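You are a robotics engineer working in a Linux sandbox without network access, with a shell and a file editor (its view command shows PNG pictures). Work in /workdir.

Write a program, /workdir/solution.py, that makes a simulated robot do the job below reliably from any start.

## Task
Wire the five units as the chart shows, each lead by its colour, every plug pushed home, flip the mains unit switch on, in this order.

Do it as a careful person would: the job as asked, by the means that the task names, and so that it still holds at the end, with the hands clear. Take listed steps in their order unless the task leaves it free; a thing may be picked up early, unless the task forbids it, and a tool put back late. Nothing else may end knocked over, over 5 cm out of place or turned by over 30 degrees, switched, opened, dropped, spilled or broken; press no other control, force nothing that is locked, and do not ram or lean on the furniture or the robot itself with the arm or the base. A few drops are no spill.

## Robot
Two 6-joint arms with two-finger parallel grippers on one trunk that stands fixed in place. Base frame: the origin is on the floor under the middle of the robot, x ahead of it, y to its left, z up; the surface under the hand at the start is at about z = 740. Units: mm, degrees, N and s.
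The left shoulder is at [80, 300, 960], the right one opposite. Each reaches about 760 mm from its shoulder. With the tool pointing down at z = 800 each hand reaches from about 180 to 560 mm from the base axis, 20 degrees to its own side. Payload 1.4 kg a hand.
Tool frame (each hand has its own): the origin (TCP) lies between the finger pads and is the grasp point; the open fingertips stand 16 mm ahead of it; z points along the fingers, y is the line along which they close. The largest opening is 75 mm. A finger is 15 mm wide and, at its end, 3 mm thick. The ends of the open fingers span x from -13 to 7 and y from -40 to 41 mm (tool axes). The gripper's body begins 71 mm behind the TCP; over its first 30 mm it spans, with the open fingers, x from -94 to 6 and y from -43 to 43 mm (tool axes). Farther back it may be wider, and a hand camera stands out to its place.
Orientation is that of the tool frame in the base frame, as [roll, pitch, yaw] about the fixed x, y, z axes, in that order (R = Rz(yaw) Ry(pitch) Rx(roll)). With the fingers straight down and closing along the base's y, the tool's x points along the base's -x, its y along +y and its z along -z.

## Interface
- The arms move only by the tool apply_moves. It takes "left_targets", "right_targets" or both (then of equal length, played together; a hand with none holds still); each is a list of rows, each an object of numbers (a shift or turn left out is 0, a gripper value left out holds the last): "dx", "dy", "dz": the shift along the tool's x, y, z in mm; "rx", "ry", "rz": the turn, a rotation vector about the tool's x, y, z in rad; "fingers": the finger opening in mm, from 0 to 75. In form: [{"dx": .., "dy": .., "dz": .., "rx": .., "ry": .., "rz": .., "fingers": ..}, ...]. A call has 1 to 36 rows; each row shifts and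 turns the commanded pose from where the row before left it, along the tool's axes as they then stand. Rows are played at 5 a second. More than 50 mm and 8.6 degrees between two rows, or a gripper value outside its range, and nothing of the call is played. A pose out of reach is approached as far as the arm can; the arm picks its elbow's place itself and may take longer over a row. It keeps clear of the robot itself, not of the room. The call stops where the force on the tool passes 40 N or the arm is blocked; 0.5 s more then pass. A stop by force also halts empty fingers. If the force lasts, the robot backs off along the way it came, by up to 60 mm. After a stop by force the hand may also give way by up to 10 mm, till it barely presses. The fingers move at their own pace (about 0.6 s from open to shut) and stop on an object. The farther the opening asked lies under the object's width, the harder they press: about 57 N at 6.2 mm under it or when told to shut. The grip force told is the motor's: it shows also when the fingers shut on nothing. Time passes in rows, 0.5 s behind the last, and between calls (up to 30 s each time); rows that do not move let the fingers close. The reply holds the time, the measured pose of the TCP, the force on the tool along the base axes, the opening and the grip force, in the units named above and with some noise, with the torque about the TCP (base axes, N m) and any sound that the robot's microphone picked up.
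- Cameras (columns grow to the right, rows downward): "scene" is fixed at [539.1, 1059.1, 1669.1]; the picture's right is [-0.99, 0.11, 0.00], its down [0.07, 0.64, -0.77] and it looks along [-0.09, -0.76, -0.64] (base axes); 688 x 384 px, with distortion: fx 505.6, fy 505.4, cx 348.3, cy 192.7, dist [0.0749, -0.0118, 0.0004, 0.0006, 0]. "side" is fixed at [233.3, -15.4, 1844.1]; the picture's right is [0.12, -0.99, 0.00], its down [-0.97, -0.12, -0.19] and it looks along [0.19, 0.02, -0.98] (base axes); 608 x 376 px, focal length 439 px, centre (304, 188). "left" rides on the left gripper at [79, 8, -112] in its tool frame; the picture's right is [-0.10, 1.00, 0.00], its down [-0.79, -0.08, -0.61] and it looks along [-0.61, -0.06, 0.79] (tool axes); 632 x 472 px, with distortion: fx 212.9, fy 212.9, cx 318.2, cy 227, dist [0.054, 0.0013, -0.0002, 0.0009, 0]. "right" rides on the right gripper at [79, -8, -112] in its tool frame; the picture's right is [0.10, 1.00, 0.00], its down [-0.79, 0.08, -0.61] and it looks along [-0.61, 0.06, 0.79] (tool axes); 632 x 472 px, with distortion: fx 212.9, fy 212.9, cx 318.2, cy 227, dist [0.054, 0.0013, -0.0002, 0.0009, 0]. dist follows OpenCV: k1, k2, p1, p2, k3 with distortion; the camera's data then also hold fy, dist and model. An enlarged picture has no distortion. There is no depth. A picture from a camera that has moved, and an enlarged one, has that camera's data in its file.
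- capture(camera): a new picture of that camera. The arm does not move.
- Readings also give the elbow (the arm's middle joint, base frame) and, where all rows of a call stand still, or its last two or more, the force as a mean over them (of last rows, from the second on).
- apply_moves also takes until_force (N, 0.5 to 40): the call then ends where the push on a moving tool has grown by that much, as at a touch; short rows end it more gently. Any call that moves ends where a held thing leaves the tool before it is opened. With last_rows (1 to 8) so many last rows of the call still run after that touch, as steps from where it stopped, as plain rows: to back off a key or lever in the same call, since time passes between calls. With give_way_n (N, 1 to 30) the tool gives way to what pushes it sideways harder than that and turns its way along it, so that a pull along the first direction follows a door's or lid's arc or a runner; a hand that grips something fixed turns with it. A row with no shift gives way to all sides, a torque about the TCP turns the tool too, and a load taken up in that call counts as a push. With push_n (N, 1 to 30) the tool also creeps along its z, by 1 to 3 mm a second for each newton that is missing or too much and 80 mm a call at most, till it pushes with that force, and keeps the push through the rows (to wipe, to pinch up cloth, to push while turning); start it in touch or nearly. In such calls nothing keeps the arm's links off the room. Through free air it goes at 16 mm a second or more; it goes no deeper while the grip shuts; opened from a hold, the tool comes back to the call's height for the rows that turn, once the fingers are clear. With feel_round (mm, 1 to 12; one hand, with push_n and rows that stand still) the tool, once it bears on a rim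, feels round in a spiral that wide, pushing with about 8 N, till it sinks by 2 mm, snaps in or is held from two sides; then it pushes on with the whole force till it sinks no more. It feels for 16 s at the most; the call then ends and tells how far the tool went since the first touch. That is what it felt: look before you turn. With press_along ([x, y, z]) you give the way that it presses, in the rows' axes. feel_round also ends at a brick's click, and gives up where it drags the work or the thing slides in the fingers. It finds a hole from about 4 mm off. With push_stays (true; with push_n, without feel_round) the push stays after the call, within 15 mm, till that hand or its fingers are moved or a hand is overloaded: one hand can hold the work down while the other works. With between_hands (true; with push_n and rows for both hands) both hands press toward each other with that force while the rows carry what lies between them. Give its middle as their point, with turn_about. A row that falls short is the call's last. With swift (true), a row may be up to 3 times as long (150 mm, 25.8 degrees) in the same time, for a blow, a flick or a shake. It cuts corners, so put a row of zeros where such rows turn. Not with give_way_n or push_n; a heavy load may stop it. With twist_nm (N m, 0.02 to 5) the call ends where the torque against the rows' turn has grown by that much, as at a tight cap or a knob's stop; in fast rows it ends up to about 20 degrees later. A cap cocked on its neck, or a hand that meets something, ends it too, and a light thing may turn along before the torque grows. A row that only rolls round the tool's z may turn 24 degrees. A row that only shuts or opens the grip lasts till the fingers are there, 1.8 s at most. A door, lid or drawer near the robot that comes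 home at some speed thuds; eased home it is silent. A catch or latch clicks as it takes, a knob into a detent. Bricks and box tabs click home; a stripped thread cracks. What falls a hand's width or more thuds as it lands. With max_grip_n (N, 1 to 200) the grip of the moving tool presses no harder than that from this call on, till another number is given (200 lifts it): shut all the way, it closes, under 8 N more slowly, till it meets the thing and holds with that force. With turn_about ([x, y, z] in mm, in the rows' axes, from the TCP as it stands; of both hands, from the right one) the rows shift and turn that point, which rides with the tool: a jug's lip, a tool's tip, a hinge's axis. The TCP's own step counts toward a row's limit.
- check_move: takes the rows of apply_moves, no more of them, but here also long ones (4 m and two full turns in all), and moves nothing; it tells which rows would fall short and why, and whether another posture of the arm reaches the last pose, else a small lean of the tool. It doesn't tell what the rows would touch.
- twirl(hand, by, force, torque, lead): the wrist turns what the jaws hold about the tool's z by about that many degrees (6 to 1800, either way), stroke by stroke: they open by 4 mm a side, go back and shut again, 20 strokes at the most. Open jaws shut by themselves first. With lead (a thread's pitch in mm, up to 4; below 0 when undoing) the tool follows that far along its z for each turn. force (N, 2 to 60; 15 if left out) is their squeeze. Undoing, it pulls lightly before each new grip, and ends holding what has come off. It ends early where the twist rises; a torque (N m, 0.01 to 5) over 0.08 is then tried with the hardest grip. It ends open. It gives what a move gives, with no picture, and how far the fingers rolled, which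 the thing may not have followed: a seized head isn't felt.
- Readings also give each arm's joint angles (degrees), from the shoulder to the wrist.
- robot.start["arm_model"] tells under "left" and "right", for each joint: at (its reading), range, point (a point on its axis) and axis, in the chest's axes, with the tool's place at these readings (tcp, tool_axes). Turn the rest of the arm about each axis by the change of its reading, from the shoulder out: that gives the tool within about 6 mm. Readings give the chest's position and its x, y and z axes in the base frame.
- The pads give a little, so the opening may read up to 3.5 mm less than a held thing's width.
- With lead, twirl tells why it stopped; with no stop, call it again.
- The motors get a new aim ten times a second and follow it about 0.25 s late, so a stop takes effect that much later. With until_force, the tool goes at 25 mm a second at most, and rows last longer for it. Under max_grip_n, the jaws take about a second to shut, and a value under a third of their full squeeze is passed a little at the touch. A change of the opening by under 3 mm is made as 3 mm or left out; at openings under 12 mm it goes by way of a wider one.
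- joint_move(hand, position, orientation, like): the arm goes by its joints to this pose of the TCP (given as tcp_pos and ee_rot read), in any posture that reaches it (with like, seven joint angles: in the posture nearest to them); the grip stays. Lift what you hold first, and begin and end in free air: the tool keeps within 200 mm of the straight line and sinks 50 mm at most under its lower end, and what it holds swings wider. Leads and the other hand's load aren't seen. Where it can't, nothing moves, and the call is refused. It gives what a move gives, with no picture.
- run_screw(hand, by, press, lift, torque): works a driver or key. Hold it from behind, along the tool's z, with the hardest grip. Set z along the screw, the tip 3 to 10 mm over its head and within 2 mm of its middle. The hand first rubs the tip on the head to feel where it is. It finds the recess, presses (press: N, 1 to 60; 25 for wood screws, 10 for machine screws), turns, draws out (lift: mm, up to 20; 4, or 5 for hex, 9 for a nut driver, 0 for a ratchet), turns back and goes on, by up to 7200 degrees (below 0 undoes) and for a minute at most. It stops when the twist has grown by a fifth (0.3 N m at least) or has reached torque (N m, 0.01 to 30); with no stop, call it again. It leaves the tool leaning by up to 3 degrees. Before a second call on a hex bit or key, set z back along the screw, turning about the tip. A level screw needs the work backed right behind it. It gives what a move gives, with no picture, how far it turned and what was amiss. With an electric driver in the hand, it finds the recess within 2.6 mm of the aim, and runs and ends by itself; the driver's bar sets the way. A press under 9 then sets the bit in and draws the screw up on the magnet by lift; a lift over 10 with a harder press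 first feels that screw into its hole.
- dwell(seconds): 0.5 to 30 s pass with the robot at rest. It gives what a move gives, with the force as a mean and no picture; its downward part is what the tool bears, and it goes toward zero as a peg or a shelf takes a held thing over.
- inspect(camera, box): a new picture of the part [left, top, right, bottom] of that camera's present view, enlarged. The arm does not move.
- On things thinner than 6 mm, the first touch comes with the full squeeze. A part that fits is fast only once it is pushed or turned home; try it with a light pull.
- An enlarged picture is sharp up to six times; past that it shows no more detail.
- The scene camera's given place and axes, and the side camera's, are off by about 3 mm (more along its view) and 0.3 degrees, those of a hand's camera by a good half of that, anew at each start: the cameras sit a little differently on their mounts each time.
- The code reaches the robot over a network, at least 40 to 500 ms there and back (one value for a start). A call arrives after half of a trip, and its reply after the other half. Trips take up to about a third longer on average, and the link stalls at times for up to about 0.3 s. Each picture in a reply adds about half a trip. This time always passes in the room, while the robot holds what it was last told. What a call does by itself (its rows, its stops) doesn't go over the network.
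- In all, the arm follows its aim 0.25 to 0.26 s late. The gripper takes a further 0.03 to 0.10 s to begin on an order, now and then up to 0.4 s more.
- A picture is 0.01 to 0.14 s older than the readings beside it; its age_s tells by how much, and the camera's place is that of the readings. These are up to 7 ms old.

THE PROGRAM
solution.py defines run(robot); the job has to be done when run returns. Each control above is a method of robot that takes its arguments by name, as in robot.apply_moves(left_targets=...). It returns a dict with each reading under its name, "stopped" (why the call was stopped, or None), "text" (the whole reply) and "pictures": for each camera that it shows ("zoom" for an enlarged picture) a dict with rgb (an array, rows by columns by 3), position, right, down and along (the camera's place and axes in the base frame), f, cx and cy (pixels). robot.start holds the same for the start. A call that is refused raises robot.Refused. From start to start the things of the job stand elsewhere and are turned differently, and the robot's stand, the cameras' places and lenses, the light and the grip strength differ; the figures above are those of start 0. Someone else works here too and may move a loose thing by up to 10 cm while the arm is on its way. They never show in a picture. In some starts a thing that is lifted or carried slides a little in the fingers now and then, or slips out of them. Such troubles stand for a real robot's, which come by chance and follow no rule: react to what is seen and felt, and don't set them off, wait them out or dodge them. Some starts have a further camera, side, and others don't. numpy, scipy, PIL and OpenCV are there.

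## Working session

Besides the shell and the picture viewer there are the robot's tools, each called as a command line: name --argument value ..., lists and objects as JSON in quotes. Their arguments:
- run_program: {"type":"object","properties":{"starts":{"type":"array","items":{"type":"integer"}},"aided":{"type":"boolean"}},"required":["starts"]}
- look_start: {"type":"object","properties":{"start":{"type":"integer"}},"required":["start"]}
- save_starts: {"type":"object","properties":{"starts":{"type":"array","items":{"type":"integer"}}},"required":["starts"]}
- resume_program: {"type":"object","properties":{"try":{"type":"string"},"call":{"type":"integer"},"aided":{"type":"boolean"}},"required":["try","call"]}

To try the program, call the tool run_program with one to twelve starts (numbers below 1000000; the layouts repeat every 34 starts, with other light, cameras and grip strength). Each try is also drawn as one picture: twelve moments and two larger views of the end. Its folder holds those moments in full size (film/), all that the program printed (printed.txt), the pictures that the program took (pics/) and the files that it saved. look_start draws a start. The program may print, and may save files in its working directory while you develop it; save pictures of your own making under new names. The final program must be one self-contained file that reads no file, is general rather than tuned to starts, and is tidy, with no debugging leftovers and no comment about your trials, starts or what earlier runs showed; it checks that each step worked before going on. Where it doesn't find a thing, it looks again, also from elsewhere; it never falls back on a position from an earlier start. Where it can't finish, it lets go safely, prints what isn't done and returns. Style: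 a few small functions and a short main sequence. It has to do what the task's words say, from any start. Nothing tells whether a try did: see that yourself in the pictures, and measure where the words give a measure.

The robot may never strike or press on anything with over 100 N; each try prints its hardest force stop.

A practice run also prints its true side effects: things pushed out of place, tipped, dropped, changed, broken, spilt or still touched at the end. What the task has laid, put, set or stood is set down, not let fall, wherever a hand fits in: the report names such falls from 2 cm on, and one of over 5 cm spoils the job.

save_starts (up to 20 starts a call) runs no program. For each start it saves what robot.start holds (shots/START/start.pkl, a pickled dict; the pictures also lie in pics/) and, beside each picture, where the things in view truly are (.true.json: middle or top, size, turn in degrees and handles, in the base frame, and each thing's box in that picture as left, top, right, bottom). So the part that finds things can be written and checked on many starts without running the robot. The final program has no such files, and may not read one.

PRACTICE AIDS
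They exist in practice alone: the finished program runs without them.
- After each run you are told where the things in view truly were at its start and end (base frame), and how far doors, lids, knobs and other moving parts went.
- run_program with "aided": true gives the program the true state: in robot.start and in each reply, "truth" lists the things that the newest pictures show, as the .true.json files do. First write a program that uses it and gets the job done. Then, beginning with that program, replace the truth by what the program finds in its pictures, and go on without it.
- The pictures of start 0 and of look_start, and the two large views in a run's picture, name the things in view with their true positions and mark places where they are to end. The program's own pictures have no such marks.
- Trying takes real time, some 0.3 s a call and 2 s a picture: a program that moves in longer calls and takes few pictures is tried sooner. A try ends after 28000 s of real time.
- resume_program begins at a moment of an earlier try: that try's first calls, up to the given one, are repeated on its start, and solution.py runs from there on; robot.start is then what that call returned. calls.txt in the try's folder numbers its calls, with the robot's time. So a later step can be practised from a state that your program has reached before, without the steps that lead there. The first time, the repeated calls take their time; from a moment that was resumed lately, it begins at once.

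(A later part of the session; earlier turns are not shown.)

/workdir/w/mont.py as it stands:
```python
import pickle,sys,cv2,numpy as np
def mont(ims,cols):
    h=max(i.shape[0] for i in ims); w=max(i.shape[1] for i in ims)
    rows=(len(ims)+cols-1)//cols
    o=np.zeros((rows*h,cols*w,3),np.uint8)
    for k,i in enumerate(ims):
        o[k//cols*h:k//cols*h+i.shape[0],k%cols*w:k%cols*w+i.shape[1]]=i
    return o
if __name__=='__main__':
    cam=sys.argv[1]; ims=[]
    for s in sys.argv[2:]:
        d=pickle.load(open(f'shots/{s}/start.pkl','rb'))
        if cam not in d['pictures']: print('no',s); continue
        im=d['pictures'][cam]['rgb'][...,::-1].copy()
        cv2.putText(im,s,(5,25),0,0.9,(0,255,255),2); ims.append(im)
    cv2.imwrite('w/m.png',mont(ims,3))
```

run_program --starts '[0]' --aided true

```text
start 0: the program ran to its end; ended at 4 s after 14 calls; force stops 0; side effects: none; picture: runs/003_start0/film.png
truly, at the start (base frame, mm): yellow lead middle [439.0, 217.0, 744.0]; yellow plug middle [424.0, 330.0, 747.0], turned 8.0 degrees; yellow plug middle [454.0, 105.0, 747.0], turned -172.0 degrees; green lead middle [457.0, -172.0, 744.0]; green plug middle [455.0, -41.0, 747.0], turned 1.0 degrees; green plug middle [459.0, -303.0, 747.0], turned -179.0 degrees; white lead middle [425.0, 263.0, 743.0]; white plug middle [434.0, 397.0, 747.0], turned -4.0 degrees; white plug middle [416.0, 128.0, 747.0], turned 176.0 degrees; red lead middle [356.0, -87.0, 743.0]; red plug middle [412.0, 35.0, 747.0], turned -25.0 degrees; red plug middle [299.0, -210.0, 747.0], turned 155.0 degrees; blue lead middle [267.0, 116.0, 743.0]; blue plug middle [243.0, 293.0, 747.0], turned 8.0 degrees; blue plug middle [290.0, -60.0,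 747.0], turned -172.0 degrees; mains unit switch middle [573.0, 49.0, 828.0], slid to 0.0 (shut 0.0, open 18.0)
truly, at the end (base frame, mm): yellow lead middle [439.0, 217.0, 744.0]; yellow plug middle [424.0, 330.0, 747.0], turned 8.0 degrees; yellow plug middle [454.0, 105.0, 747.0], turned -172.0 degrees; green lead middle [457.0, -172.0, 744.0]; green plug middle [455.0, -41.0, 747.0], turned 1.0 degrees; green plug middle [459.0, -303.0, 747.0], turned -179.0 degrees; white lead middle [425.0, 263.0, 743.0]; white plug middle [434.0, 397.0, 747.0], turned -4.0 degrees; white plug middle [416.0, 128.0, 747.0], turned 176.0 degrees; red lead middle [356.0, -87.0, 743.0]; red plug middle [412.0, 35.0, 747.0], turned -25.0 degrees; red plug middle [299.0, -210.0, 747.0], turned 155.0 degrees; blue lead middle [267.0, 116.0, 743.0]; blue plug middle [243.0, 293.0, 747.0], turned 8.0 degrees; blue plug middle [290.0, -60.0, 747.0], turned -172.0 degrees; mains unit switch middle [573.0, 49.0, 828.0], slid to 0.0 (shut 0.0, open 18.0)
truly, parts that move: mains unit switch slides from 0 (shut) to 18 (open) mm: 0 at the start, 0 to 0 on the way, 0 at the end
ruth': [{'name': 'yellow lead', 'centre': [439.0, 217.0, 744.0], 'corners': [[427.0, 307.0, 747.0], [451.0, 128.0, 747.0], [451.0, 128.0, 747.0], [427.0, 307.0, 747.0]], 'top_z': 747.0}, {'name': 'yellow plug', 'centre': [424.0, 330.0, 747.0], 'size': [14.0, 14.0, 50.0], 'yaw': 8.0, 'tilt': 89, 'foot_top_z': [740.0, 754.0]}, {'name': 'yellow plug', 'centre': [454.0, 105.0, 747.0], 'size': [14.0, 14.0, 50.0], 'yaw': -172.0, 'tilt': 90, 'foot_top_z': [740.0, 754.0]}, {'name': 'green lead', 'centre': [457.0, -172.0, 744.0], 'corners': [[455.0, -72.0, 747.0], [458.0, -272.0, 747.0], [458.0, -272.0, 747.0], [455.0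, -72.0, 747.0]], 'top_z': 747.0}, {'name': 'green plug', 'centre': [455.0, -41.0, 747.0], 'size': [14.0, 14.0, 66.0], 'yaw': 1.0, 'tilt': 90, 'foot_top_z': [740.0, 754.0]}, {'name': 'green plug', 'centre': [459.0, -303.0, 747.0], 'size': [14.0, 14.0, 66.0], 'yaw': -179.0, 'tilt': 90, 'foot_top_z': [740.0, 754.0]}, {'name': 'white lead', 'centre': [425.0, 263.0, 743.0], 'corners': [[417.0, 149.0, 747.0], [417.0, 149.0, 747.0], [432.0, 376.0, 747.0], [432.0, 376.0, 747.0]], 'top_z': 747.0}, {'name': 'white plug', 'centre': [434.0, 397.0, 747.0], 'size': [14.0, 14.0, 46.0], 'yaw': -4.0, 'tilt': 90, 'foot_top_z': [740.0, 754.0]}, {'name': 'white plug', 'centre': [416.0, 128.0, 747.0], 'size': [14.0, 14.0, 46.0], 'yaw': 176.0, 'tilt': 90, 'foot_top_z': [740.0, 754.0]}, {'name': 'red lead', 'centre': [356.0, -87.0, 743.0], 'corners': [[308.0, -191.0, 747.0], [308.0, -191.0, 747.0], [403.0, 16.0, 747.0], [403.0, 16.0, 747.0]], 'top_z': 747.0}, {'name': 'red plug', 'centre': [412.0, 35.0, 747.0], 'size': [14.0, 14.0, 46.0], 'yaw': -25.0, 'tilt': 90, 'foot_top_z': [740.0, 754.0]}, {'name': 'red plug', 'centre': [299.0, -210.0, 747.0], 'size': [14.0, 14.0, 46.0], 'yaw': 155.0, 'tilt': 90, 'foot_top_z': [740.0, 754.0]}, {'name': 'blue lead', 'centre': [267.0, 116.0, 743.0], 'corners': [[246.0, 271.0, 747.0], [287.0, -38.0, 747.0], [287.0, -38.0, 747.0], [246.0, 271.0, 747.0]], 'top_z': 747.0}, {'name': 'blue plug', 'centre': [243.0, 293.0, 747.0], 'size': [15.0, 14.0, 49.0], 'yaw': 8.0, 'tilt': 90, 'foot_top_z': [740.0, 754.0]}, {'name': 'blue plug', 'centre': [290.0, -60.0, 747.0], 'size': [15.0, 14.0, 49.0], 'yaw': -172.0, 'tilt': 90, 'foot_top_z': [740.0, 754.0]}, {'name': 'mains unit switch', 'centre': [573.0, 49.0, 828.0], 'handles': [[573.0, 49.0, 830.0]], 'moves': 'slides',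 'axis': [0.0, -1.0, 0.0], 'now': 0.0, 'shut_open': [0.0, 18.0]}], 'pictures': {}}
```

```bash
cd /workdir; ls -R runs/003_start0; cut -c1-600 runs/003_start0/printed.txt | head -90; cat runs/003_start0/calls.txt
```

```text
runs/003_start0:
calls.txt
film
film.png
pics
printed.txt
solution.py

runs/003_start0/film:
00_0s.png
01_0s.png
02_0s.png
03_0s.png
04_0s.png
05_0s.png
06_4s.png
07_4s.png
08_4s.png
09_4s.png
10_4s.png
11_4s.png

runs/003_start0/pics:
000_left.json
000_left.png
000_right.json
000_right.png
000_scene.json
000_scene.png
000_side.json
000_side.png
001_zoom.json
001_zoom.png
002_zoom.json
002_zoom.png
003_zoom.json
003_zoom.png
004_zoom.json
004_zoom.png
005_zoom.json
005_zoom.png
006_zoom.json
006_zoom.png
007_zoom.json
007_zoom.png
008_zoom.json
008_zoom.png
009_zoom.json
009_zoom.png
010_zoom.json
010_zoom.png
011_zoom.json
011_zoom.png
012_zoom.json
012_zoom.png
013_zoom.json
013_zoom.png
['Refused', 'start']
[{'name': 'yellow lead', 'centre': [439.0, 217.0, 744.0], 'corners': [[427.0, 307.0, 747.0], [451.0, 128.0, 747.0], [451.0, 128.0, 747.0], [427.0, 307.0, 747.0]], 'top_z': 747.0}, {'name': 'yellow plug', 'centre': [424.0, 330.0, 747.0], 'size': [14.0, 14.0, 50.0], 'yaw': 8.0, 'tilt': 89, 'foot_top_z': [740.0, 754.0]}, {'name': 'yellow plug', 'centre': [454.0, 105.0, 747.0], 'size': [14.0, 14.0, 50.0], 'yaw': -172.0, 'tilt': 90, 'foot_top_z': [740.0, 754.0]}, {'name': 'green lead', 'centre': [457.0, -172.0, 744.0], 'corners': [[455.0, -72.0, 747.0], [458.0, -272.0, 747.0], [458.0, -272.0, 747.0
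2.76 times; it has an f, cx and cy of its own dict_keys(['stopped', 'text', '2.76 times; it has an f, cx and cy of its own', 'truth', 'pictures'])
zoom {'position': array([ 233.3,  -15.4, 1844.1]), 'right': array([ 0.1211, -0.9926,  0.    ]), 'down': array([-0.9742, -0.1188, -0.192 ]), 'along': array([ 0.1906,  0.0232, -0.9814]), 'f': 1213.0, 'cx': 342.7, 'cy': 519.6, 'age_s': 0.051, 'rgb': (376, 608, 3)}
4.34 times; it has an f, cx and cy of its own dict_keys(['stopped', 'text', '4.34 times; it has an f, cx and cy of its own', 'truth', 'pictures'])
zoom {'position': array([ 233.3,  -15.4, 1844.1]), 'right': array([ 0.1211, -0.9926,  0.    ]), 'down': array([-0.9742, -0.1188, -0.192 ]), 'along': array([ 0.1906,  0.0232, -0.9814]), 'f': 1906.1, 'cx': 625.4, 'cy': 439.9, 'age_s': 0.098, 'rgb': (376, 608, 3)}
3.58 times; it has an f, cx and cy of its own dict_keys(['stopped', 'text', '3.58 times; it has an f, cx and cy of its own', 'truth', 'pictures'])
zoom {'position': array([ 233.3,  -15.4, 1844.1]), 'right': array([ 0.1211, -0.9926,  0.    ]), 'down': array([-0.9742, -0.1188, -0.192 ]), 'along': array([ 0.1906,  0.0232, -0.9814]), 'f': 1569.7, 'cx': 121.6, 'cy': 377.6, 'age_s': 0.068, 'rgb': (376, 608, 3)}
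5.07 times; it has an f, cx and cy of its own dict_keys(['stopped', 'text', '5.07 times; it has an f, cx and cy of its own', 'truth', 'pictures'])
zoom {'position': array([ 233.3,  -15.4, 1844.1]), 'right': array([ 0.1211, -0.9926,  0.    ]), 'down': array([-0.9742, -0.1188, -0.192 ]), 'along': array([ 0.1906,  0.0232, -0.9814]), 'f': 2223.7, 'cx': 374.9, 'cy': 177.9, 'age_s': 0.095, 'rgb': (376, 608, 3)}
5.07 times; it has an f, cx and cy of its own dict_keys(['stopped', 'text', '5.07 times; it has an f, cx and cy of its own', 'truth', 'pictures'])
zoom {'position': array([ 233.3,  -15.4, 1844.1]), 'right': array([ 0.1211, -0.9926,  0.    ]), 'down': array([-0.9742, -0.1188, -0.192 ]), 'along': array([ 0.1906,  0.0232, -0.9814]), 'f': 2223.7, 'cx': 70.9, 'cy': -138.8, 'age_s': 0.065, 'rgb': (376, 608, 3)}
3.48 times; it has an f, cx and cy of its own dict_keys(['stopped', 'text', '3.48 times; it has an f, cx and cy of its own', 'truth', 'pictures'])
zoom {'position': array([318.1, 307.7, 997.6]), 'right': array([0.1101, 0.9938, 0.013 ]), 'down': array([ 0.7808, -0.0946,  0.6175]), 'along': array([ 0.6149, -0.0579, -0.7865]), 'f': 739.9, 'cx': 1017.3, 'cy': 57.9, 'age_s': 0.032, 'rgb': (472, 632, 3)}
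4.25 times; it has an f, cx and cy of its own dict_keys(['stopped', 'text', '4.25 times; it has an f, cx and cy of its own', 'truth', 'pictures'])
zoom {'position': array([318.1, 307.7, 997.6]), 'right': array([0.1101, 0.9938, 0.013 ]), 'down': array([ 0.7808, -0.0946,  0.6175]), 'along': array([ 0.6149, -0.0579, -0.7865]), 'f': 903.9, 'cx': 288.0, 'cy': 97.4, 'age_s': 0.045, 'rgb': (472, 632, 3)}
6.85 times; it has an f, cx and cy of its own dict_keys(['stopped', 'text', '6.85 times; it has an f, cx and cy of its own', 'truth', 'pictures'])
zoom {'position': array([318.1, 307.7, 997.6]), 'right': array([0.1101, 0.9938, 0.013 ]), 'down': array([ 0.7808, -0.0946,  0.6175]), 'along': array([ 0.6149, -0.0579, -0.7865]), 'f': 1458.7, 'cx': 1268.2, 'cy': 518.5, 'age_s': 0.036, 'rgb': (472, 632, 3)}
5.35 times; it has an f, cx and cy of its own dict_keys(['stopped', 'text', '5.35 times; it has an f, cx and cy of its own', 'truth', 'pictures'])
zoom {'position': array([318.1, 307.7, 997.6]), 'right': array([0.1101, 0.9938, 0.013 ]), 'down': array([ 0.7808, -0.0946,  0.6175]), 'along': array([ 0.6149, -0.0579, -0.7865]), 'f': 1139.6, 'cx': 43.9, 'cy': 564.1, 'age_s': 0.016, 'rgb': (472, 632, 3)}
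2.86 times; it has an f, cx and cy of its own dict_keys(['stopped', 'text', '2.86 times; it has an f, cx and cy of its own', 'truth', 'pictures'])
zoom {'position': array([ 317.8, -307.9,  996.2]), 'right': array([-0.1115,  0.9937, -0.0102]), 'down': array([0.7826, 0.0941, 0.6154]), 'along': array([ 0.6125,  0.0606, -0.7881]), 'f': 609.4, 'cx': 80.7, 'cy': 114.9, 'age_s': 0.023, 'rgb': (472, 632, 3)}
8.35 times; it has an f, cx and cy of its own dict_keys(['stopped', 'text', '8.35 times; it has an f, cx and cy of its own', 'truth', 'pictures'])
zoom {'position': array([ 317.8, -307.9,  996.2]), 'right': array([-0.1115,  0.9937, -0.0102]), 'down': array([0.7826, 0.0941, 0.6154]), 'along': array([ 0.6125,  0.0606, -0.7881]), 'f': 1777.8, 'cx': -640.6, 'cy': 1784.0, 'age_s': 0.026, 'rgb': (472, 632, 3)}
8.47 times; it has an f, cx and cy of its own dict_keys(['stopped', 'text', '8.47 times; it has an f, cx and cy of its own', 'truth', 'pictures'])
zoom {'position': array([ 317.8, -307.9,  996.2]), 'right': array([-0.1115,  0.9937, -0.0102]), 'down': array([0.7826, 0.0941, 0.6154]), 'along': array([ 0.6125,  0.0606, -0.7881]), 'f': 1802.9, 'cx': -1779.8, 'cy': 1726.3, 'age_s': 0.04, 'rgb': (472, 632, 3)}
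8.88 times; it has an f, cx and cy of its own dict_keys(['stopped', 'text', '8.88 times; it has an f, cx and cy of its own', 'truth', 'pictures'])
zoom {'position': array([ 317.8, -307.9,  996.2]), 'right': array([-0.1115,  0.9937, -0.0102]), 'down': array([0.7826, 0.0941, 0.6154]), 'along': array([ 0.6125,  0.0606, -0.7881]), 'f': 1891.4, 'cx': -1308.6, 'cy': 425.5, 'age_s': 0.02, 'rgb': (472, 632, 3)}
{'stopped': None, 'text': "clock: 3.7\nleft_tcp_pos: [395.1, 182.3, 886.8]\nleft_ee_rot: [179.8, 0.9, 179.1]\nleft_ft_force: [-5.7, 2.7, -1.7]\nleft_wrist_torque: [-0.06, -0.09, -0.02]\nleft_width: 74.9\nleft_grip_force: 0.1\nleft_joint angles: [17.5, 29.3, 0.0, 88.7, 61.1, 90.4, 16.6]\nleft_elbow: [202.0, 254.9, 1190.0]\nright_tcp_pos: [397.8, -299.5, 884.6]\nright_ee_rot: [-179.4, 0.3, -179.2]\nright_ft_force: [-0.2, 0.6, 0.1]\nright_wrist_torque: [-0.01, -0.03, -0.01]\nright_width: 74.9\nright_grip_force: 0.0\nright_joint angles: [0.4, 26.7, 0.0, 93.4, 59.6, 90.6, -0.4]\nright_elbow: [198.0
1 0.1 s inspect
2 0.3 s inspect
3 0.5 s inspect
4 0.6 s inspect
5 0.8 s inspect
6 1.0 s inspect
7 1.1 s inspect
8 1.3 s inspect
9 1.5 s inspect
10 1.7 s inspect
11 1.9 s inspect
12 2.0 s inspect
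13 2.2 s inspect
14 3.7 s apply_moves
```

```bash
cd /workdir; cat > w/mp.py <<'E'
import sys,cv2,glob
sys.path.insert(0,'/workdir/w')
from mont import mont
import os
# usage: mp.py out cols scale files...
out,cols,sc=sys.argv[1],int(sys.argv[2]),float(sys.argv[3])
ims=[]
for f in sys.argv[4:]:
    im=cv2.imread(f); im=cv2.resize(im,None,fx=sc,fy=sc,interpolation=cv2.INTER_AREA if sc<1 else cv2.INTER_CUBIC)
    cv2.putText(im,os.path.basename(f)[:-4],(5,18),0,0.6,(0,255,255),2); ims.append(im)
cv2.imwrite(out,mont(ims,cols))
E
python3 w/mp.py w/m.png 3 1 runs/003_start0/pics/*zoom.png
```

```text
(no output)
```

View /workdir/w/m.png

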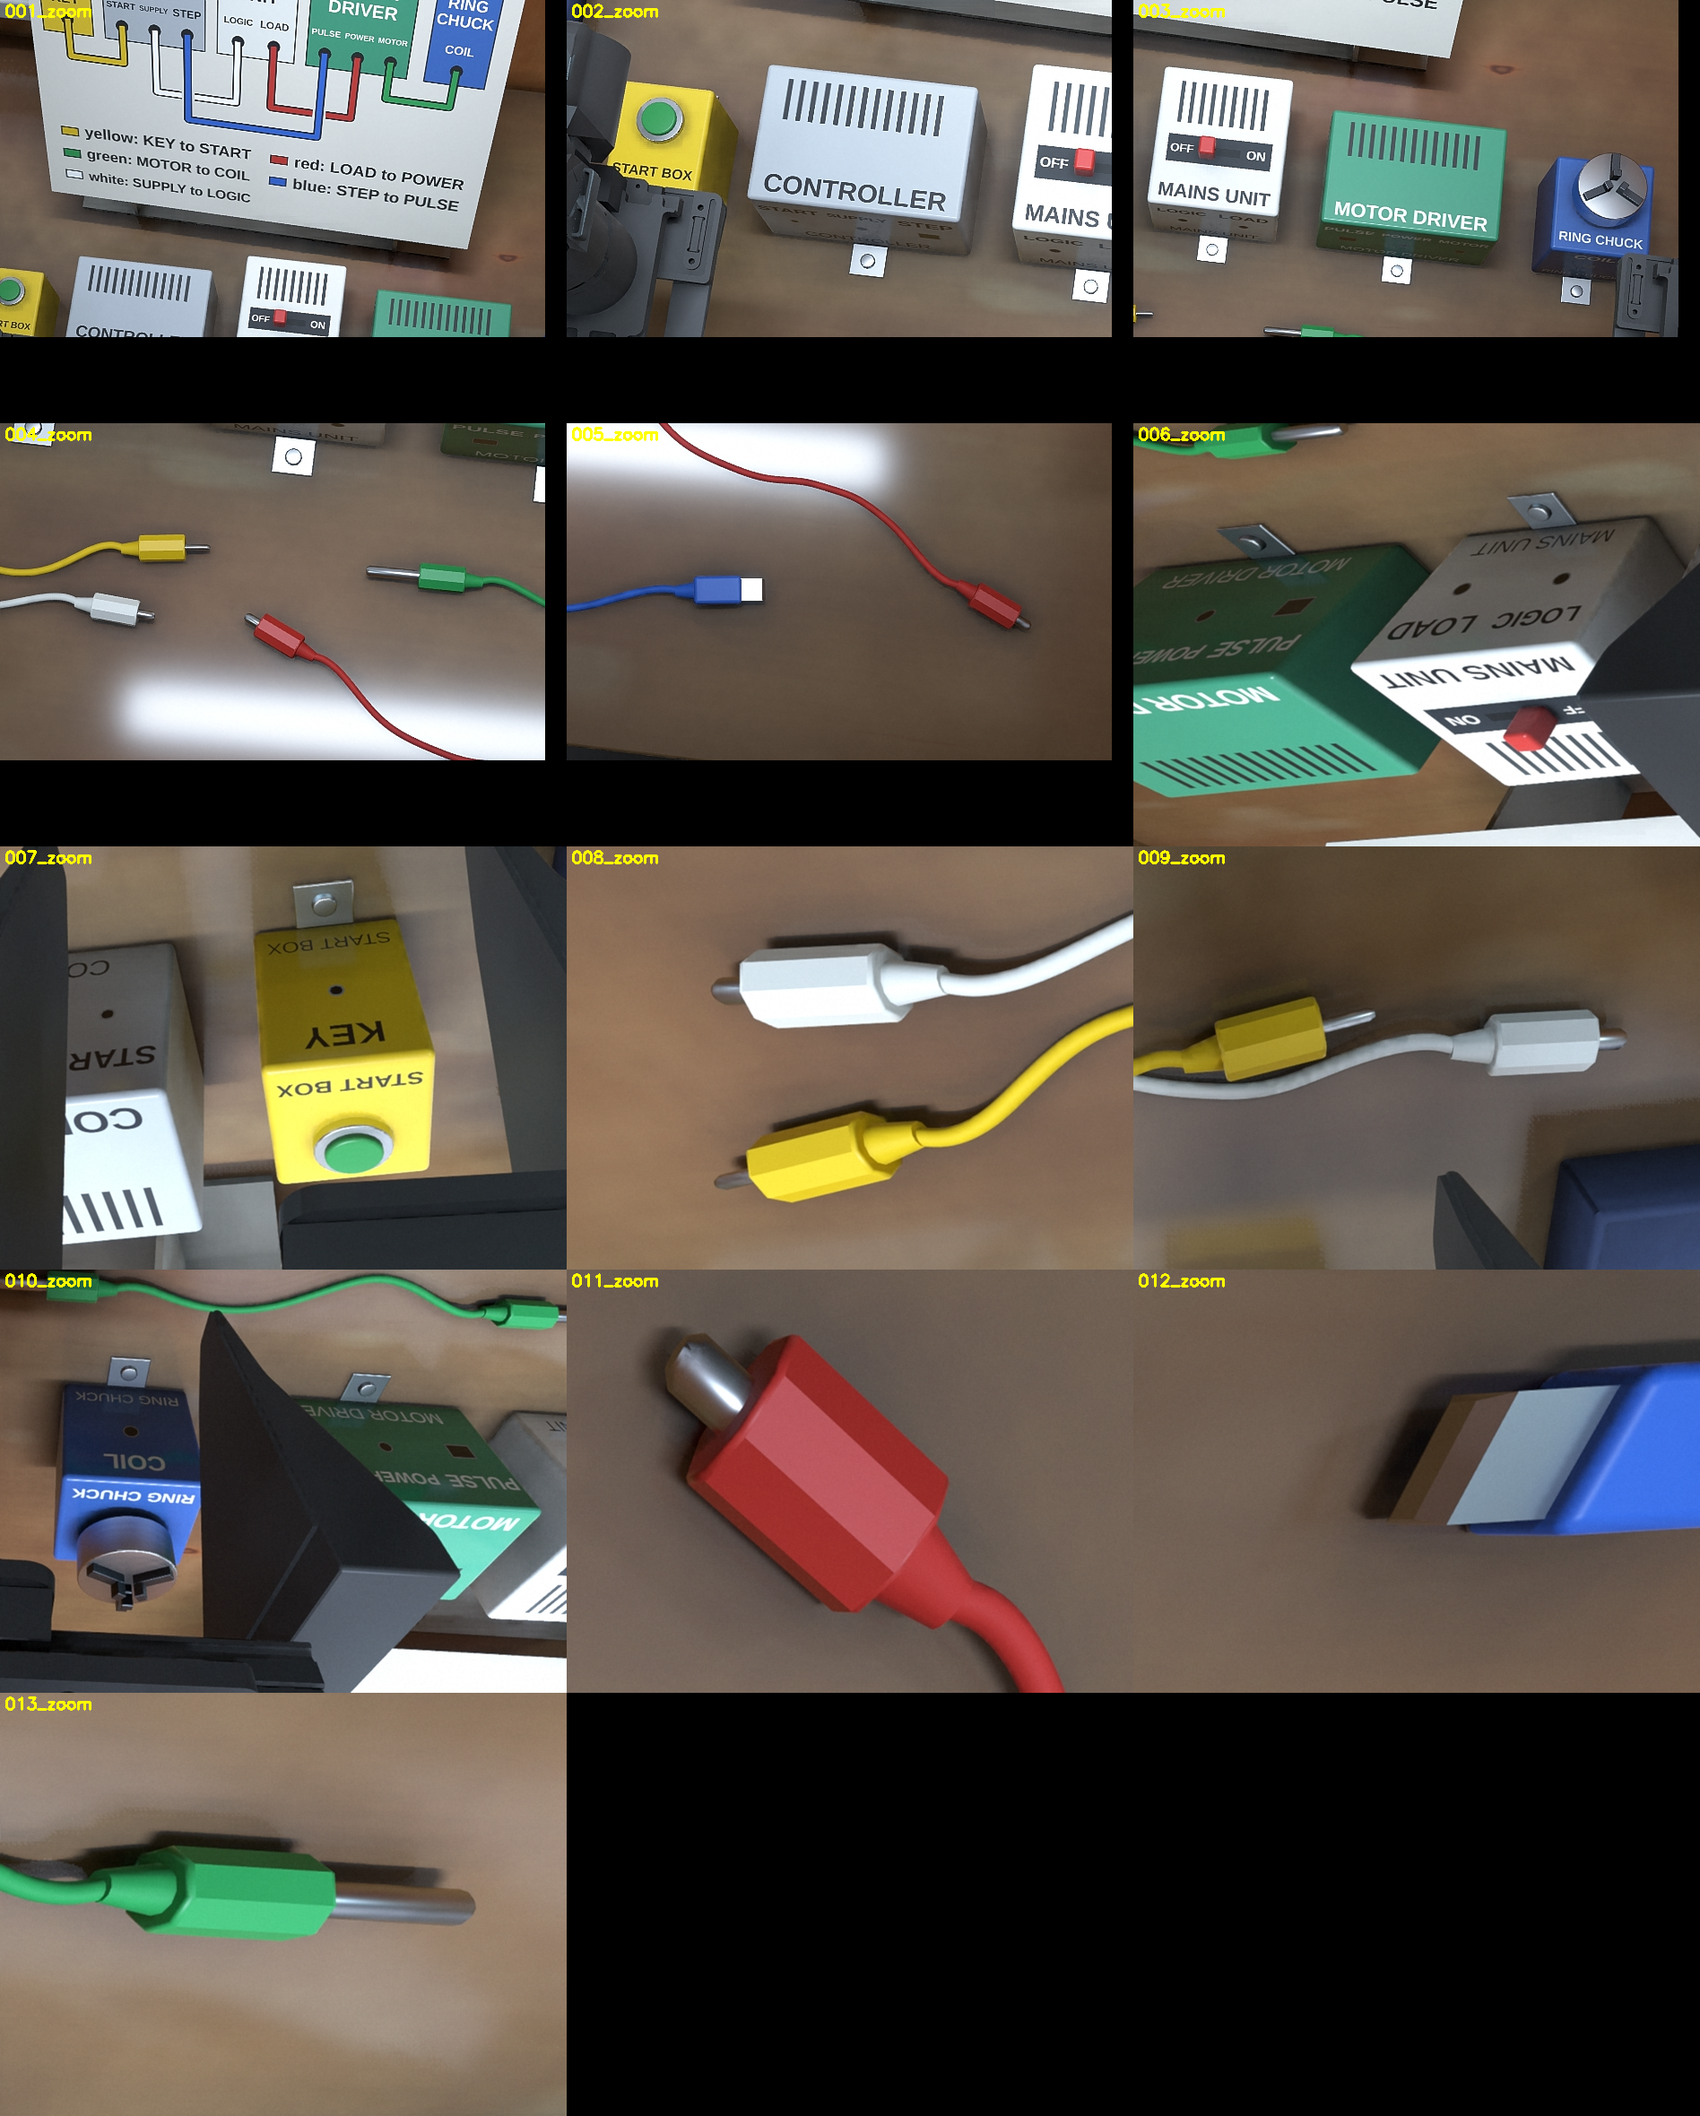

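```bash
cd /workdir; cat > solution.py <<'E'
import numpy as np, pickle, cv2
from scipy.spatial.transform import Rotation as Rot
np.set_printoptions(precision=2,suppress=True,linewidth=200)
def pose(r,h): return np.array(r[h+'_tcp_pos']), Rot.from_euler('xyz',r[h+'_ee_rot'],degrees=True)
def show(tag,r,h='left'):
    print(tag,r['clock'],r[h+'_tcp_pos'],r[h+'_ee_rot'],'F',r[h+'_ft_force'],r[h+'_wrist_torque'],r[h+'_joint angles'],r[h+'_width'],r['stopped'])
def proj(pic,P):
    d=np.array(P)-pic['position']; z=d@pic['along']
    return np.array([pic['cx']+pic['f']*(d@pic['right'])/z,pic['cy']+pic['f']*(d@pic['down'])/z])
def rows(r,h,p,R,**k):
    p0,R0=pose(r,h)
    rv=(R0.inv()*R).as_rotvec(); n=int(max(1,np.linalg.norm(p-p0)/30+1,np.linalg.norm(rv)/0.12+1))
    out=[];Rc=R0
    for i in range(n):
        d=Rc.inv().apply((p-p0)/n); out.append(dict(zip(('dx','dy','dz','rx','ry','rz'),map(float,[*d,*(rv/n)])),**k)); Rc=Rc*Rot.from_rotvec(rv/n)
    return out
def run(robot):
    r=robot.start; show('s',r)
    for i in range(3):
        r=robot.apply_moves(left_targets=[{}]); show('zero',r)
    for ax in ('dx','dy','dz'):
        for s in [1]*8+[-1]*12+[1]*4:
            r=robot.apply_moves(left_targets=[{ax:s}]); show(ax+str(s),r)
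    for ax in ('rx','ry','rz'):
        for s in [1]*4+[-1]*6+[1]*2:
            r=robot.apply_moves(left_targets=[{ax:s*0.0175}]); show(ax+str(s),r)
    # side view of the gripper
    sc=robot.start['pictures']['scene']
    Rd=Rot.from_euler('xyz',[180,0,180],degrees=True)
    r=robot.apply_moves(left_targets=rows(r,'left',np.array([400,300,900.]),Rot.from_euler('x',40,degrees=True).inv()*Rd,fingers=14)); show('m',r)
    c=proj(sc,[400,280,950]); robot.inspect(camera='scene',box=[int(c[0]-100),int(c[1]-60),int(c[0]+100),int(c[1]+60)])
    robot.capture(camera='left')
    robot.inspect(camera='left',box=[260,150,380,240])
    r=robot.apply_moves(left_targets=rows(r,'left',np.array([400,300,900.]),Rot.from_euler('x',-40,degrees=True)*Rot.from_euler('z',80,degrees=True)*Rd,fingers=14)); show('m',r)
    c=proj(sc,[400,280,950]); robot.inspect(camera='scene',box=[int(c[0]-100),int(c[1]-60),int(c[0]+100),int(c[1]+60)])
    robot.capture(camera='left')
E
```

```text
(no output)
```

run_program --starts '[0]'

```text
start 0: the program ran to its end; ended at 98 s after 118 calls; force stops 0; side effects: none; picture: runs/004_start0/film.png
truly, at the start (base frame, mm): yellow lead middle [439.0, 217.0, 744.0]; yellow plug middle [424.0, 330.0, 747.0], turned 8.0 degrees; yellow plug middle [454.0, 105.0, 747.0], turned -172.0 degrees; green lead middle [457.0, -172.0, 744.0]; green plug middle [455.0, -41.0, 747.0], turned 1.0 degrees; green plug middle [459.0, -303.0, 747.0], turned -179.0 degrees; white lead middle [425.0, 263.0, 743.0]; white plug middle [434.0, 397.0, 747.0], turned -4.0 degrees; white plug middle [416.0, 128.0, 747.0], turned 176.0 degrees; red lead middle [356.0, -87.0, 743.0]; red plug middle [412.0, 35.0, 747.0], turned -25.0 degrees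; red plug middle [299.0, -210.0, 747.0], turned 155.0 degrees; blue lead middle [267.0, 116.0, 743.0]; blue plug middle [243.0, 293.0, 747.0], turned 8.0 degrees; blue plug middle [290.0, -60.0, 747.0], turned -172.0 degrees; mains unit switch middle [573.0, 49.0, 828.0], slid to 0.0 (shut 0.0, open 18.0)
truly, at the end (base frame, mm): yellow lead middle [439.0, 217.0, 744.0]; yellow plug middle [424.0, 330.0, 747.0], turned 8.0 degrees; yellow plug middle [454.0, 105.0, 747.0], turned -172.0 degrees; green lead middle [457.0, -172.0, 744.0]; green plug middle [455.0, -41.0, 747.0], turned 1.0 degrees; green plug middle [459.0, -303.0, 747.0], turned -179.0 degrees; white lead middle [425.0, 263.0, 743.0]; white plug middle [434.0, 397.0, 747.0], turned -4.0 degrees; white plug middle [416.0, 128.0, 747.0], turned 176.0 degrees; red lead middle [356.0, -87.0, 743.0]; red plug middle [412.0, 35.0, 747.0], turned -25.0 degrees; red plug middle [299.0, -210.0, 747.0], turned 155.0 degrees; blue lead middle [267.0, 116.0, 743.0]; blue plug middle [243.0, 293.0, 747.0], turned 8.0 degrees; blue plug middle [290.0, -60.0, 747.0], turned -172.0 degrees; mains unit switch middle [573.0, 49.0, 828.0], slid to 0.0 (shut 0.0, open 18.0)
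truly, parts that move: mains unit switch slides from 0 (shut) to 18 (open) mm: 0 at the start, 0 to 0 on the way, 0 at the end
 0.07, -0.02] [0.5, 26.8, 0.0, 93.9, 59.1, 91.0, -0.2] 74.9 None
ry-1 80.4 [396.9, 300.4, 882.3] [179.0, 1.3, 179.3] F [4.7, -0.4, 1.0] [0.0, 0.05, 0.03] [0.5, 25.7, 0.0, 95.3, 57.7, 91.0, -0.2] 74.9 None
ry1 81.2 [396.4, 300.0, 882.2] [179.1, 1.1, 179.3] F [-3.5, -0.6, -0.7] [-0.01, -0.04, -0.01] [0.5, 25.8, 0.0, 95.2, 57.9, 90.9, -0.2] 74.9 None
ry1 82.0 [397.0, 300.5, 885.2] [179.2, 1.0, 179.4] F [-2.1, -1.0, -0.6] [0.05, -0.06, 0.03] [0.4, 25.8, 0.0, 94.3, 58.9, 90.8, -0.2] 74.9 None
rz1 82.8 [397.9, 300.1, 886.5] [179.1, 1.0, 178.8] F [-3.9, -0.3, -0.4] [0.01, -0.02, 0.02] [0.5, 25.9, 0.0, 94.0, 59.1, 90.9, -0.7] 74.9 None
rz1 83.7 [397.8, 300.8, 886.7] [179.2, 1.0, 177.7] F [-2.5, 0.7, 0.2] [0.04, -0.1, 0.05] [0.5, 25.8, 0.0, 94.0, 59.1, 90.8, -1.8] 74.9 None
rz1 84.5 [398.0, 301.1, 886.7] [179.3, 1.1, 176.7] F [-0.6, 1.0, -0.1] [0.01, -0.06, 0.05] [0.5, 25.8, 0.0, 94.1, 59.0, 90.7, -2.8] 74.9 None
rz1 85.5 [397.9, 301.0, 886.7] [179.1, 1.0, 175.7] F [-2.6, 1.1, -0.3] [-0.04, -0.03, -0.04] [0.7, 25.8, 0.0, 94.1, 59.1, 90.8, -3.6] 74.9 None
rz-1 86.3 [398.0, 301.0, 886.7] [179.1, 1.0, 176.1] F [-0.6, 0.5, 1.0] [-0.02, -0.03, -0.01] [0.6, 25.8, 0.0, 94.1, 59.0, 90.8, -3.2] 74.9 None
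rz-1 87.2 [398.0, 300.0, 886.5] [179.2, 1.0, 176.9] F [-0.8, 0.1, -0.1] [0.02, -0.01, -0.04] [0.7, 25.8, 0.0, 94.1, 59.0, 90.8, -2.4] 74.9 None
rz-1 88.0 [397.9, 299.5, 886.5] [179.2, 1.0, 178.1] F [-3.7, 0.2, -1.3] [-0.02, -0.06, -0.05] [0.6, 25.9, 0.0, 94.0, 59.1, 90.8, -1.3] 74.9 None
rz-1 88.8 [398.0, 299.6, 886.5] [179.2, 1.0, 178.7] F [-2.7, -0.2, -0.1] [0.0, -0.03, -0.03] [0.5, 25.9, 0.0, 94.0, 59.1, 90.8, -0.8] 74.9 None
rz-1 89.6 [398.1, 299.5, 886.5] [179.2, 1.1, 179.7] F [-1.4, 0.3, -0.5] [-0.02, -0.03, -0.02] [0.4, 25.8, 0.0, 94.0, 59.0, 90.8, 0.2] 74.9 None
rz-1 90.5 [397.9, 299.2, 886.4] [179.2, 1.1, -179.3] F [-1.3, 0.0, -0.5] [-0.04, 0.0, -0.04] [0.4, 25.9, 0.0, 94.0, 59.1, 90.8, 1.1] 74.9 None
rz1 91.3 [398.0, 298.8, 886.4] [179.2, 1.1, -179.6] F [-1.4, 0.1, -0.7] [0.02, -0.03, 0.07] [0.5, 25.9, 0.0, 94.0, 59.0, 90.8, 0.9] 74.9 None
rz1 92.1 [397.9, 299.4, 886.4] [179.2, 1.1, 179.7] F [-1.2, 0.1, 0.0] [-0.01, -0.06, 0.04] [0.5, 25.9, 0.0, 94.0, 59.1, 90.8, 0.2] 74.9 None
m 93.9 [398.9, 300.4, 900.2] [-140.7, -0.2, 179.6] F [-3.9, -2.2, -0.5] [0.07, -0.04, 0.05] [-15.3, 35.5, 0.0, 85.3, 71.9, 52.5, -20.0] 14.2 None
m 97.6 [401.8, 298.7, 897.0] [-172.5, -40.8, -102.8] F [0.5, -0.4, 0.0] [-0.01, 0.0, -0.02] [-21.8, 36.3, 0.0, 93.3, 69.6, 52.6, 51.6] 14.2 None
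```

```bash
cd /workdir; head -92 runs/004_start0/printed.txt | sed 's/ 74.9 None//' | awk -F'F' '{split($2,a,"]"); print $1, a[1]"]"}' ; python3 w/mp.py w/m.png 3 1 runs/004_start0/pics/00[1-9]*.png
```

```text
s 0.0 [397.8, 300.0, 885.8] [179.3, 0.4, 179.3]   [0.2, -0.6, 0.4]
zero 0.8 [397.8, 299.9, 885.8] [179.3, 0.4, 179.2]   [0.2, 0.3, 0.0]
zero 1.6 [397.8, 299.9, 885.8] [179.3, 0.4, 179.2]   [0.0, 1.4, -0.3]
zero 2.5 [397.8, 299.9, 885.8] [179.3, 0.4, 179.2]   [0.8, -0.1, -0.3]
dx1 3.3 [397.8, 299.9, 885.8] [179.3, 0.5, 179.2]   [2.0, 0.2, -0.3]
dx1 4.2 [397.4, 300.0, 885.6] [179.3, 0.4, 179.2]   [2.1, -0.5, 0.3]
dx1 5.0 [394.3, 299.5, 883.3] [179.3, -0.2, 179.2]   [3.3, 0.0, 0.7]
dx1 5.9 [394.1, 300.6, 883.4] [179.3, -0.2, 179.3]   [3.0, -0.5, -0.2]
dx1 6.7 [394.1, 300.1, 883.4] [179.3, -0.2, 179.2]   [2.4, -0.4, -0.2]
dx1 7.5 [392.1, 300.0, 882.3] [179.3, -0.5, 179.2]   [4.1, 0.3, 0.1]
dx1 8.3 [390.9, 299.8, 882.4] [179.3, -0.5, 179.2]   [3.6, -0.6, 0.3]
dx1 9.2 [389.5, 300.3, 881.8] [179.3, -0.6, 179.3]   [5.0, 0.4, 0.7]
dx-1 10.0 [389.5, 300.4, 882.1] [179.3, -0.6, 179.3]   [1.7, -0.9, -1.0]
dx-1 10.8 [389.5, 300.0, 882.1] [179.3, -0.6, 179.2]   [-0.4, -0.4, -1.1]
dx-1 11.6 [389.6, 300.4, 882.1] [179.3, -0.6, 179.3]   [-1.0, 0.3, -2.4]
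dx-1 12.5 [390.1, 299.9, 882.4] [179.3, -0.5, 179.2]   [-1.3, -0.5, -1.6]
dx-1 13.3 [391.1, 300.5, 883.2] [179.3, -0.3, 179.3]   [-1.6, 0.3, -0.9]
dx-1 14.1 [393.0, 300.0, 884.5] [179.3, 0.0, 179.2]   [-3.4, 0.2, -0.8]
dx-1 14.9 [395.7, 300.5, 886.0] [179.3, 0.5, 179.3]   [-3.6, -1.0, -1.1]
dx-1 15.8 [395.9, 300.0, 886.1] [179.3, 0.5, 179.2]   [-2.9, -0.1, -0.2]
dx-1 16.6 [399.0, 299.9, 887.7] [179.3, 1.0, 179.3]   [-3.7, 1.1, -0.7]
dx-1 17.4 [399.1, 299.8, 887.7] [179.3, 1.0, 179.3]   [-2.8, -0.3, -0.5]
dx-1 18.2 [401.1, 300.0, 887.3] [179.3, 1.0, 179.2]   [-2.9, 0.5, -0.7]
dx-1 19.0 [401.5, 299.8, 886.6] [179.3, 1.0, 179.2]   [-3.0, -0.6, -0.3]
dx1 19.9 [401.7, 299.9, 886.6] [179.3, 1.0, 179.2]   [-2.0, 0.3, 0.0]
dx1 20.7 [401.7, 299.9, 886.6] [179.3, 1.0, 179.2]   [-1.8, 0.0, -0.6]
dx1 21.5 [401.6, 300.0, 886.6] [179.3, 1.0, 179.3]   [-0.3, -0.6, 0.5]
dx1 22.3 [401.3, 300.5, 886.8] [179.3, 1.0, 179.3]   [0.6, 0.0, -2.0]
dy1 23.2 [400.4, 300.7, 885.7] [179.3, 0.8, 179.3]   [2.1, 0.0, 0.2]
dy1 24.0 [400.3, 300.7, 885.7] [179.3, 0.8, 179.3]   [1.9, -0.2, 0.0]
dy1 24.8 [400.1, 302.1, 885.9] [179.3, 0.8, 179.4]   [1.4, -0.9, -0.4]
dy1 25.6 [400.0, 302.1, 885.9] [179.3, 0.8, 179.4]   [2.4, -0.3, 0.9]
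dy1 26.5 [398.0, 303.5, 884.7] [179.3, 0.4, 179.4]   [2.2, -1.9, -0.1]
dy1 27.3 [397.9, 304.4, 884.6] [179.3, 0.3, 179.4]   [-3.5, -1.7, -0.5]
dy1 28.1 [398.0, 305.1, 884.6] [179.3, 0.4, 179.4]   [0.7, -0.6, -0.4]
dy1 28.9 [398.1, 306.0, 884.7] [179.3, 0.4, 179.4]   [-0.3, -0.3, -0.1]
dy-1 29.8 [398.1, 306.0, 884.7] [179.3, 0.4, 179.4]   [-1.3, -0.5, -0.9]
dy-1 30.6 [397.9, 305.0, 884.7] [179.3, 0.4, 179.2]   [0.3, -0.4, -0.1]
dy-1 31.4 [397.8, 304.9, 884.7] [179.3, 0.4, 179.2]   [0.4, -0.3, 0.3]
dy-1 32.2 [398.1, 304.0, 884.6] [179.3, 0.4, 179.1]   [0.3, 0.9, -0.5]
dy-1 33.1 [398.2, 303.9, 884.7] [179.3, 0.4, 179.1]   [2.2, 0.8, 0.0]
dy-1 33.9 [398.1, 303.8, 884.6] [179.3, 0.4, 179.1]   [0.2, 0.4, -0.9]
dy-1 34.7 [398.2, 302.9, 884.7] [179.3, 0.4, 179.1]   [0.6, 0.7, 0.5]
dy-1 35.5 [398.2, 302.9, 884.7] [179.3, 0.4, 179.1]   [0.5, 1.2, 0.5]
dy-1 36.4 [398.1, 301.1, 884.5] [179.3, 0.4, 179.2]   [0.7, 0.6, -0.1]
dy-1 37.2 [398.2, 300.2, 884.7] [179.3, 0.4, 179.2]   [0.5, 1.1, -0.3]
dy-1 38.0 [398.0, 299.3, 884.5] [179.3, 0.4, 179.2]   [0.0, 1.1, 0.3]
dy-1 38.8 [398.3, 298.5, 884.6] [179.3, 0.4, 179.2]   [-0.4, 0.7, -1.0]
dy1 39.6 [398.4, 298.7, 884.7] [179.3, 0.4, 179.2]   [0.9, -0.4, 0.1]
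dy1 40.5 [398.1, 299.1, 884.6] [179.3, 0.4, 179.2]   [-0.3, -0.3, -0.5]
dy1 41.3 [398.1, 299.3, 884.6] [179.3, 0.4, 179.3]   [-0.6, -0.6, -0.1]
dy1 42.1 [398.1, 300.1, 884.7] [179.3, 0.4, 179.4]   [-0.1, -0.3, -0.2]
dz1 42.9 [398.2, 299.9, 884.6] [179.3, 0.4, 179.4]   [-0.3, -0.4, 0.5]
dz1 43.8 [398.2, 299.8, 884.6] [179.3, 0.4, 179.3]   [1.3, 0.4, 0.9]
dz1 44.6 [398.2, 299.8, 884.6] [179.3, 0.4, 179.3]   [0.4, -0.6, 0.2]
dz1 45.4 [397.9, 300.2, 883.6] [179.3, 0.4, 179.4]   [1.6, -0.1, 0.6]
dz1 46.2 [398.2, 299.9, 883.5] [179.3, 0.5, 179.4]   [0.4, 0.3, 0.6]
dz1 47.1 [398.9, 300.2, 883.3] [179.3, 0.6, 179.4]   [0.8, 0.0, 1.3]
dz1 47.9 [398.6, 299.5, 883.0] [179.3, 0.6, 179.3]   [2.8, -0.6, 1.3]
dz1 48.7 [397.9, 300.2, 882.5] [179.3, 0.5, 179.4]   [1.0, -0.3, 0.4]
dz-1 49.5 [397.9, 300.2, 882.4] [179.3, 0.5, 179.4]   [1.0, 0.0, 0.9]
dz-1 50.4 [397.8, 300.0, 882.4] [179.3, 0.5, 179.4]   [1.6, 0.0, 2.6]
dz-1 51.2 [397.8, 300.0, 882.5] [179.3, 0.5, 179.4]   [-0.3, 0.5, 0.6]
dz-1 52.0 [397.8, 300.3, 882.5] [179.3, 0.5, 179.4]   [0.2, 0.1, 0.2]
dz-1 52.8 [397.7, 300.0, 882.5] [179.3, 0.5, 179.4]   [-0.5, -0.4, 0.1]
dz-1 53.6 [397.7, 299.9, 882.6] [179.3, 0.5, 179.4]   [-0.5, -0.4, -0.2]
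dz-1 54.5 [397.6, 299.8, 882.7] [179.3, 0.4, 179.3]   [-0.7, -0.1, -0.6]
dz-1 55.3 [397.0, 299.7, 883.0] [179.3, 0.3, 179.3]   [-1.5, 0.4, -2.5]
dz-1 56.1 [397.3, 300.2, 882.8] [179.3, 0.3, 179.4]   [-1.5, -0.1, -0.9]
dz-1 56.9 [397.2, 299.9, 883.5] [179.3, 0.3, 179.4]   [-1.3, 0.9, -1.7]
dz-1 57.8 [396.7, 299.9, 884.5] [179.3, 0.1, 179.3]   [-1.4, 0.5, -2.2]
dz-1 58.6 [396.8, 299.9, 884.5] [179.3, 0.2, 179.3]   [-1.5, 0.2, -1.1]
dz1 59.4 [396.9, 299.8, 884.5] [179.3, 0.2, 179.3]   [-1.2, 0.7, -1.2]
dz1 60.2 [396.9, 299.8, 884.6] [179.3, 0.2, 179.3]   [-0.6, 0.2, -0.7]
dz1 61.0 [397.1, 299.9, 884.4] [179.3, 0.2, 179.3]   [0.0, 0.2, -0.9]
dz1 61.9 [397.2, 299.9, 884.4] [179.3, 0.3, 179.3]   [0.6, 0.3, 0.0]
rx1 62.7 [397.4, 299.1, 884.4] [180.0, 0.3, 179.4]   [1.8, -1.1, 0.0]
rx1 63.5 [396.6, 299.4, 884.2] [-179.2, 0.1, 179.5]   [-3.3, -1.0, -0.4]
rx1 64.3 [397.1, 300.4, 884.4] [-178.3, 0.3, 179.1]   [-0.9, -0.1, -0.5]
rx1 65.2 [397.2, 300.3, 884.5] [-177.3, 0.3, 179.3]   [0.9, -1.2, -1.0]
rx-1 66.2 [397.4, 299.4, 884.8] [-177.7, 0.3, 179.1]   [-2.6, 1.7, -0.8]
rx-1 67.0 [397.5, 300.7, 884.8] [-178.1, 0.4, 179.0]   [-1.1, 0.3, 0.2]
rx-1 67.8 [397.6, 300.9, 884.8] [-179.1, 0.4, 179.4]   [1.1, 0.6, -0.2]
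rx-1 68.7 [397.5, 300.8, 884.8] [-180.0, 0.3, 179.3]   [-0.4, 0.2, 0.6]
rx-1 69.5 [397.5, 300.7, 884.8] [179.0, 0.3, 179.1]   [0.6, 0.6, -0.1]
rx-1 70.3 [397.5, 301.0, 884.9] [178.1, 0.3, 179.0]   [-0.8, 0.3, 0.0]
rx1 71.1 [397.5, 301.2, 884.9] [178.2, 0.3, 179.2]   [-0.5, -0.4, 0.4]
rx1 72.0 [397.3, 300.6, 884.8] [178.9, 0.2, 179.3]   [-4.2, -0.4, -1.1]
ry1 72.9 [397.7, 300.3, 886.5] [178.8, 0.1, 179.3]   [-3.1, -1.1, -0.6]
ry1 73.7 [398.3, 300.6, 885.9] [178.8, -0.8, 179.3]   [-3.7, -0.1, -0.7]
ry1 74.5 [397.2, 300.6, 886.4] [178.8, -2.0, 179.3]   [-4.1, -0.8, -0.9]
ry1 75.3 [397.9, 300.7, 886.6] [178.8, -2.8, 179.3]   [-4.1, -0.7, -0.3][ WARN:0@0.012] global loadsave.cpp:275 findDecoder imread_('runs/004_start0/pics/00[1-9]*.png'): can't open/read file: check file path/integrity
Traceback (most recent call last):
  File "/workdir/w/mp.py", line 9, in <module>
    im=cv2.imread(f); im=cv2.resize(im,None,fx=sc,fy=sc,interpolation=cv2.INTER_AREA if sc<1 else cv2.INTER_CUBIC)
                         ~~~~~~~~~~^^^^^^^^^^^^^^^^^^^^^^^^^^^^^^^^^^^^^^^^^^^^^^^^^^^^^^^^^^^^^^^^^^^^^^^^^^^^^^^
cv2.error: OpenCV(4.12.0) /io/opencv/modules/imgproc/src/resize.cpp:4208: error: (-215:Assertion failed) !ssize.empty() in function 'resize'
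```

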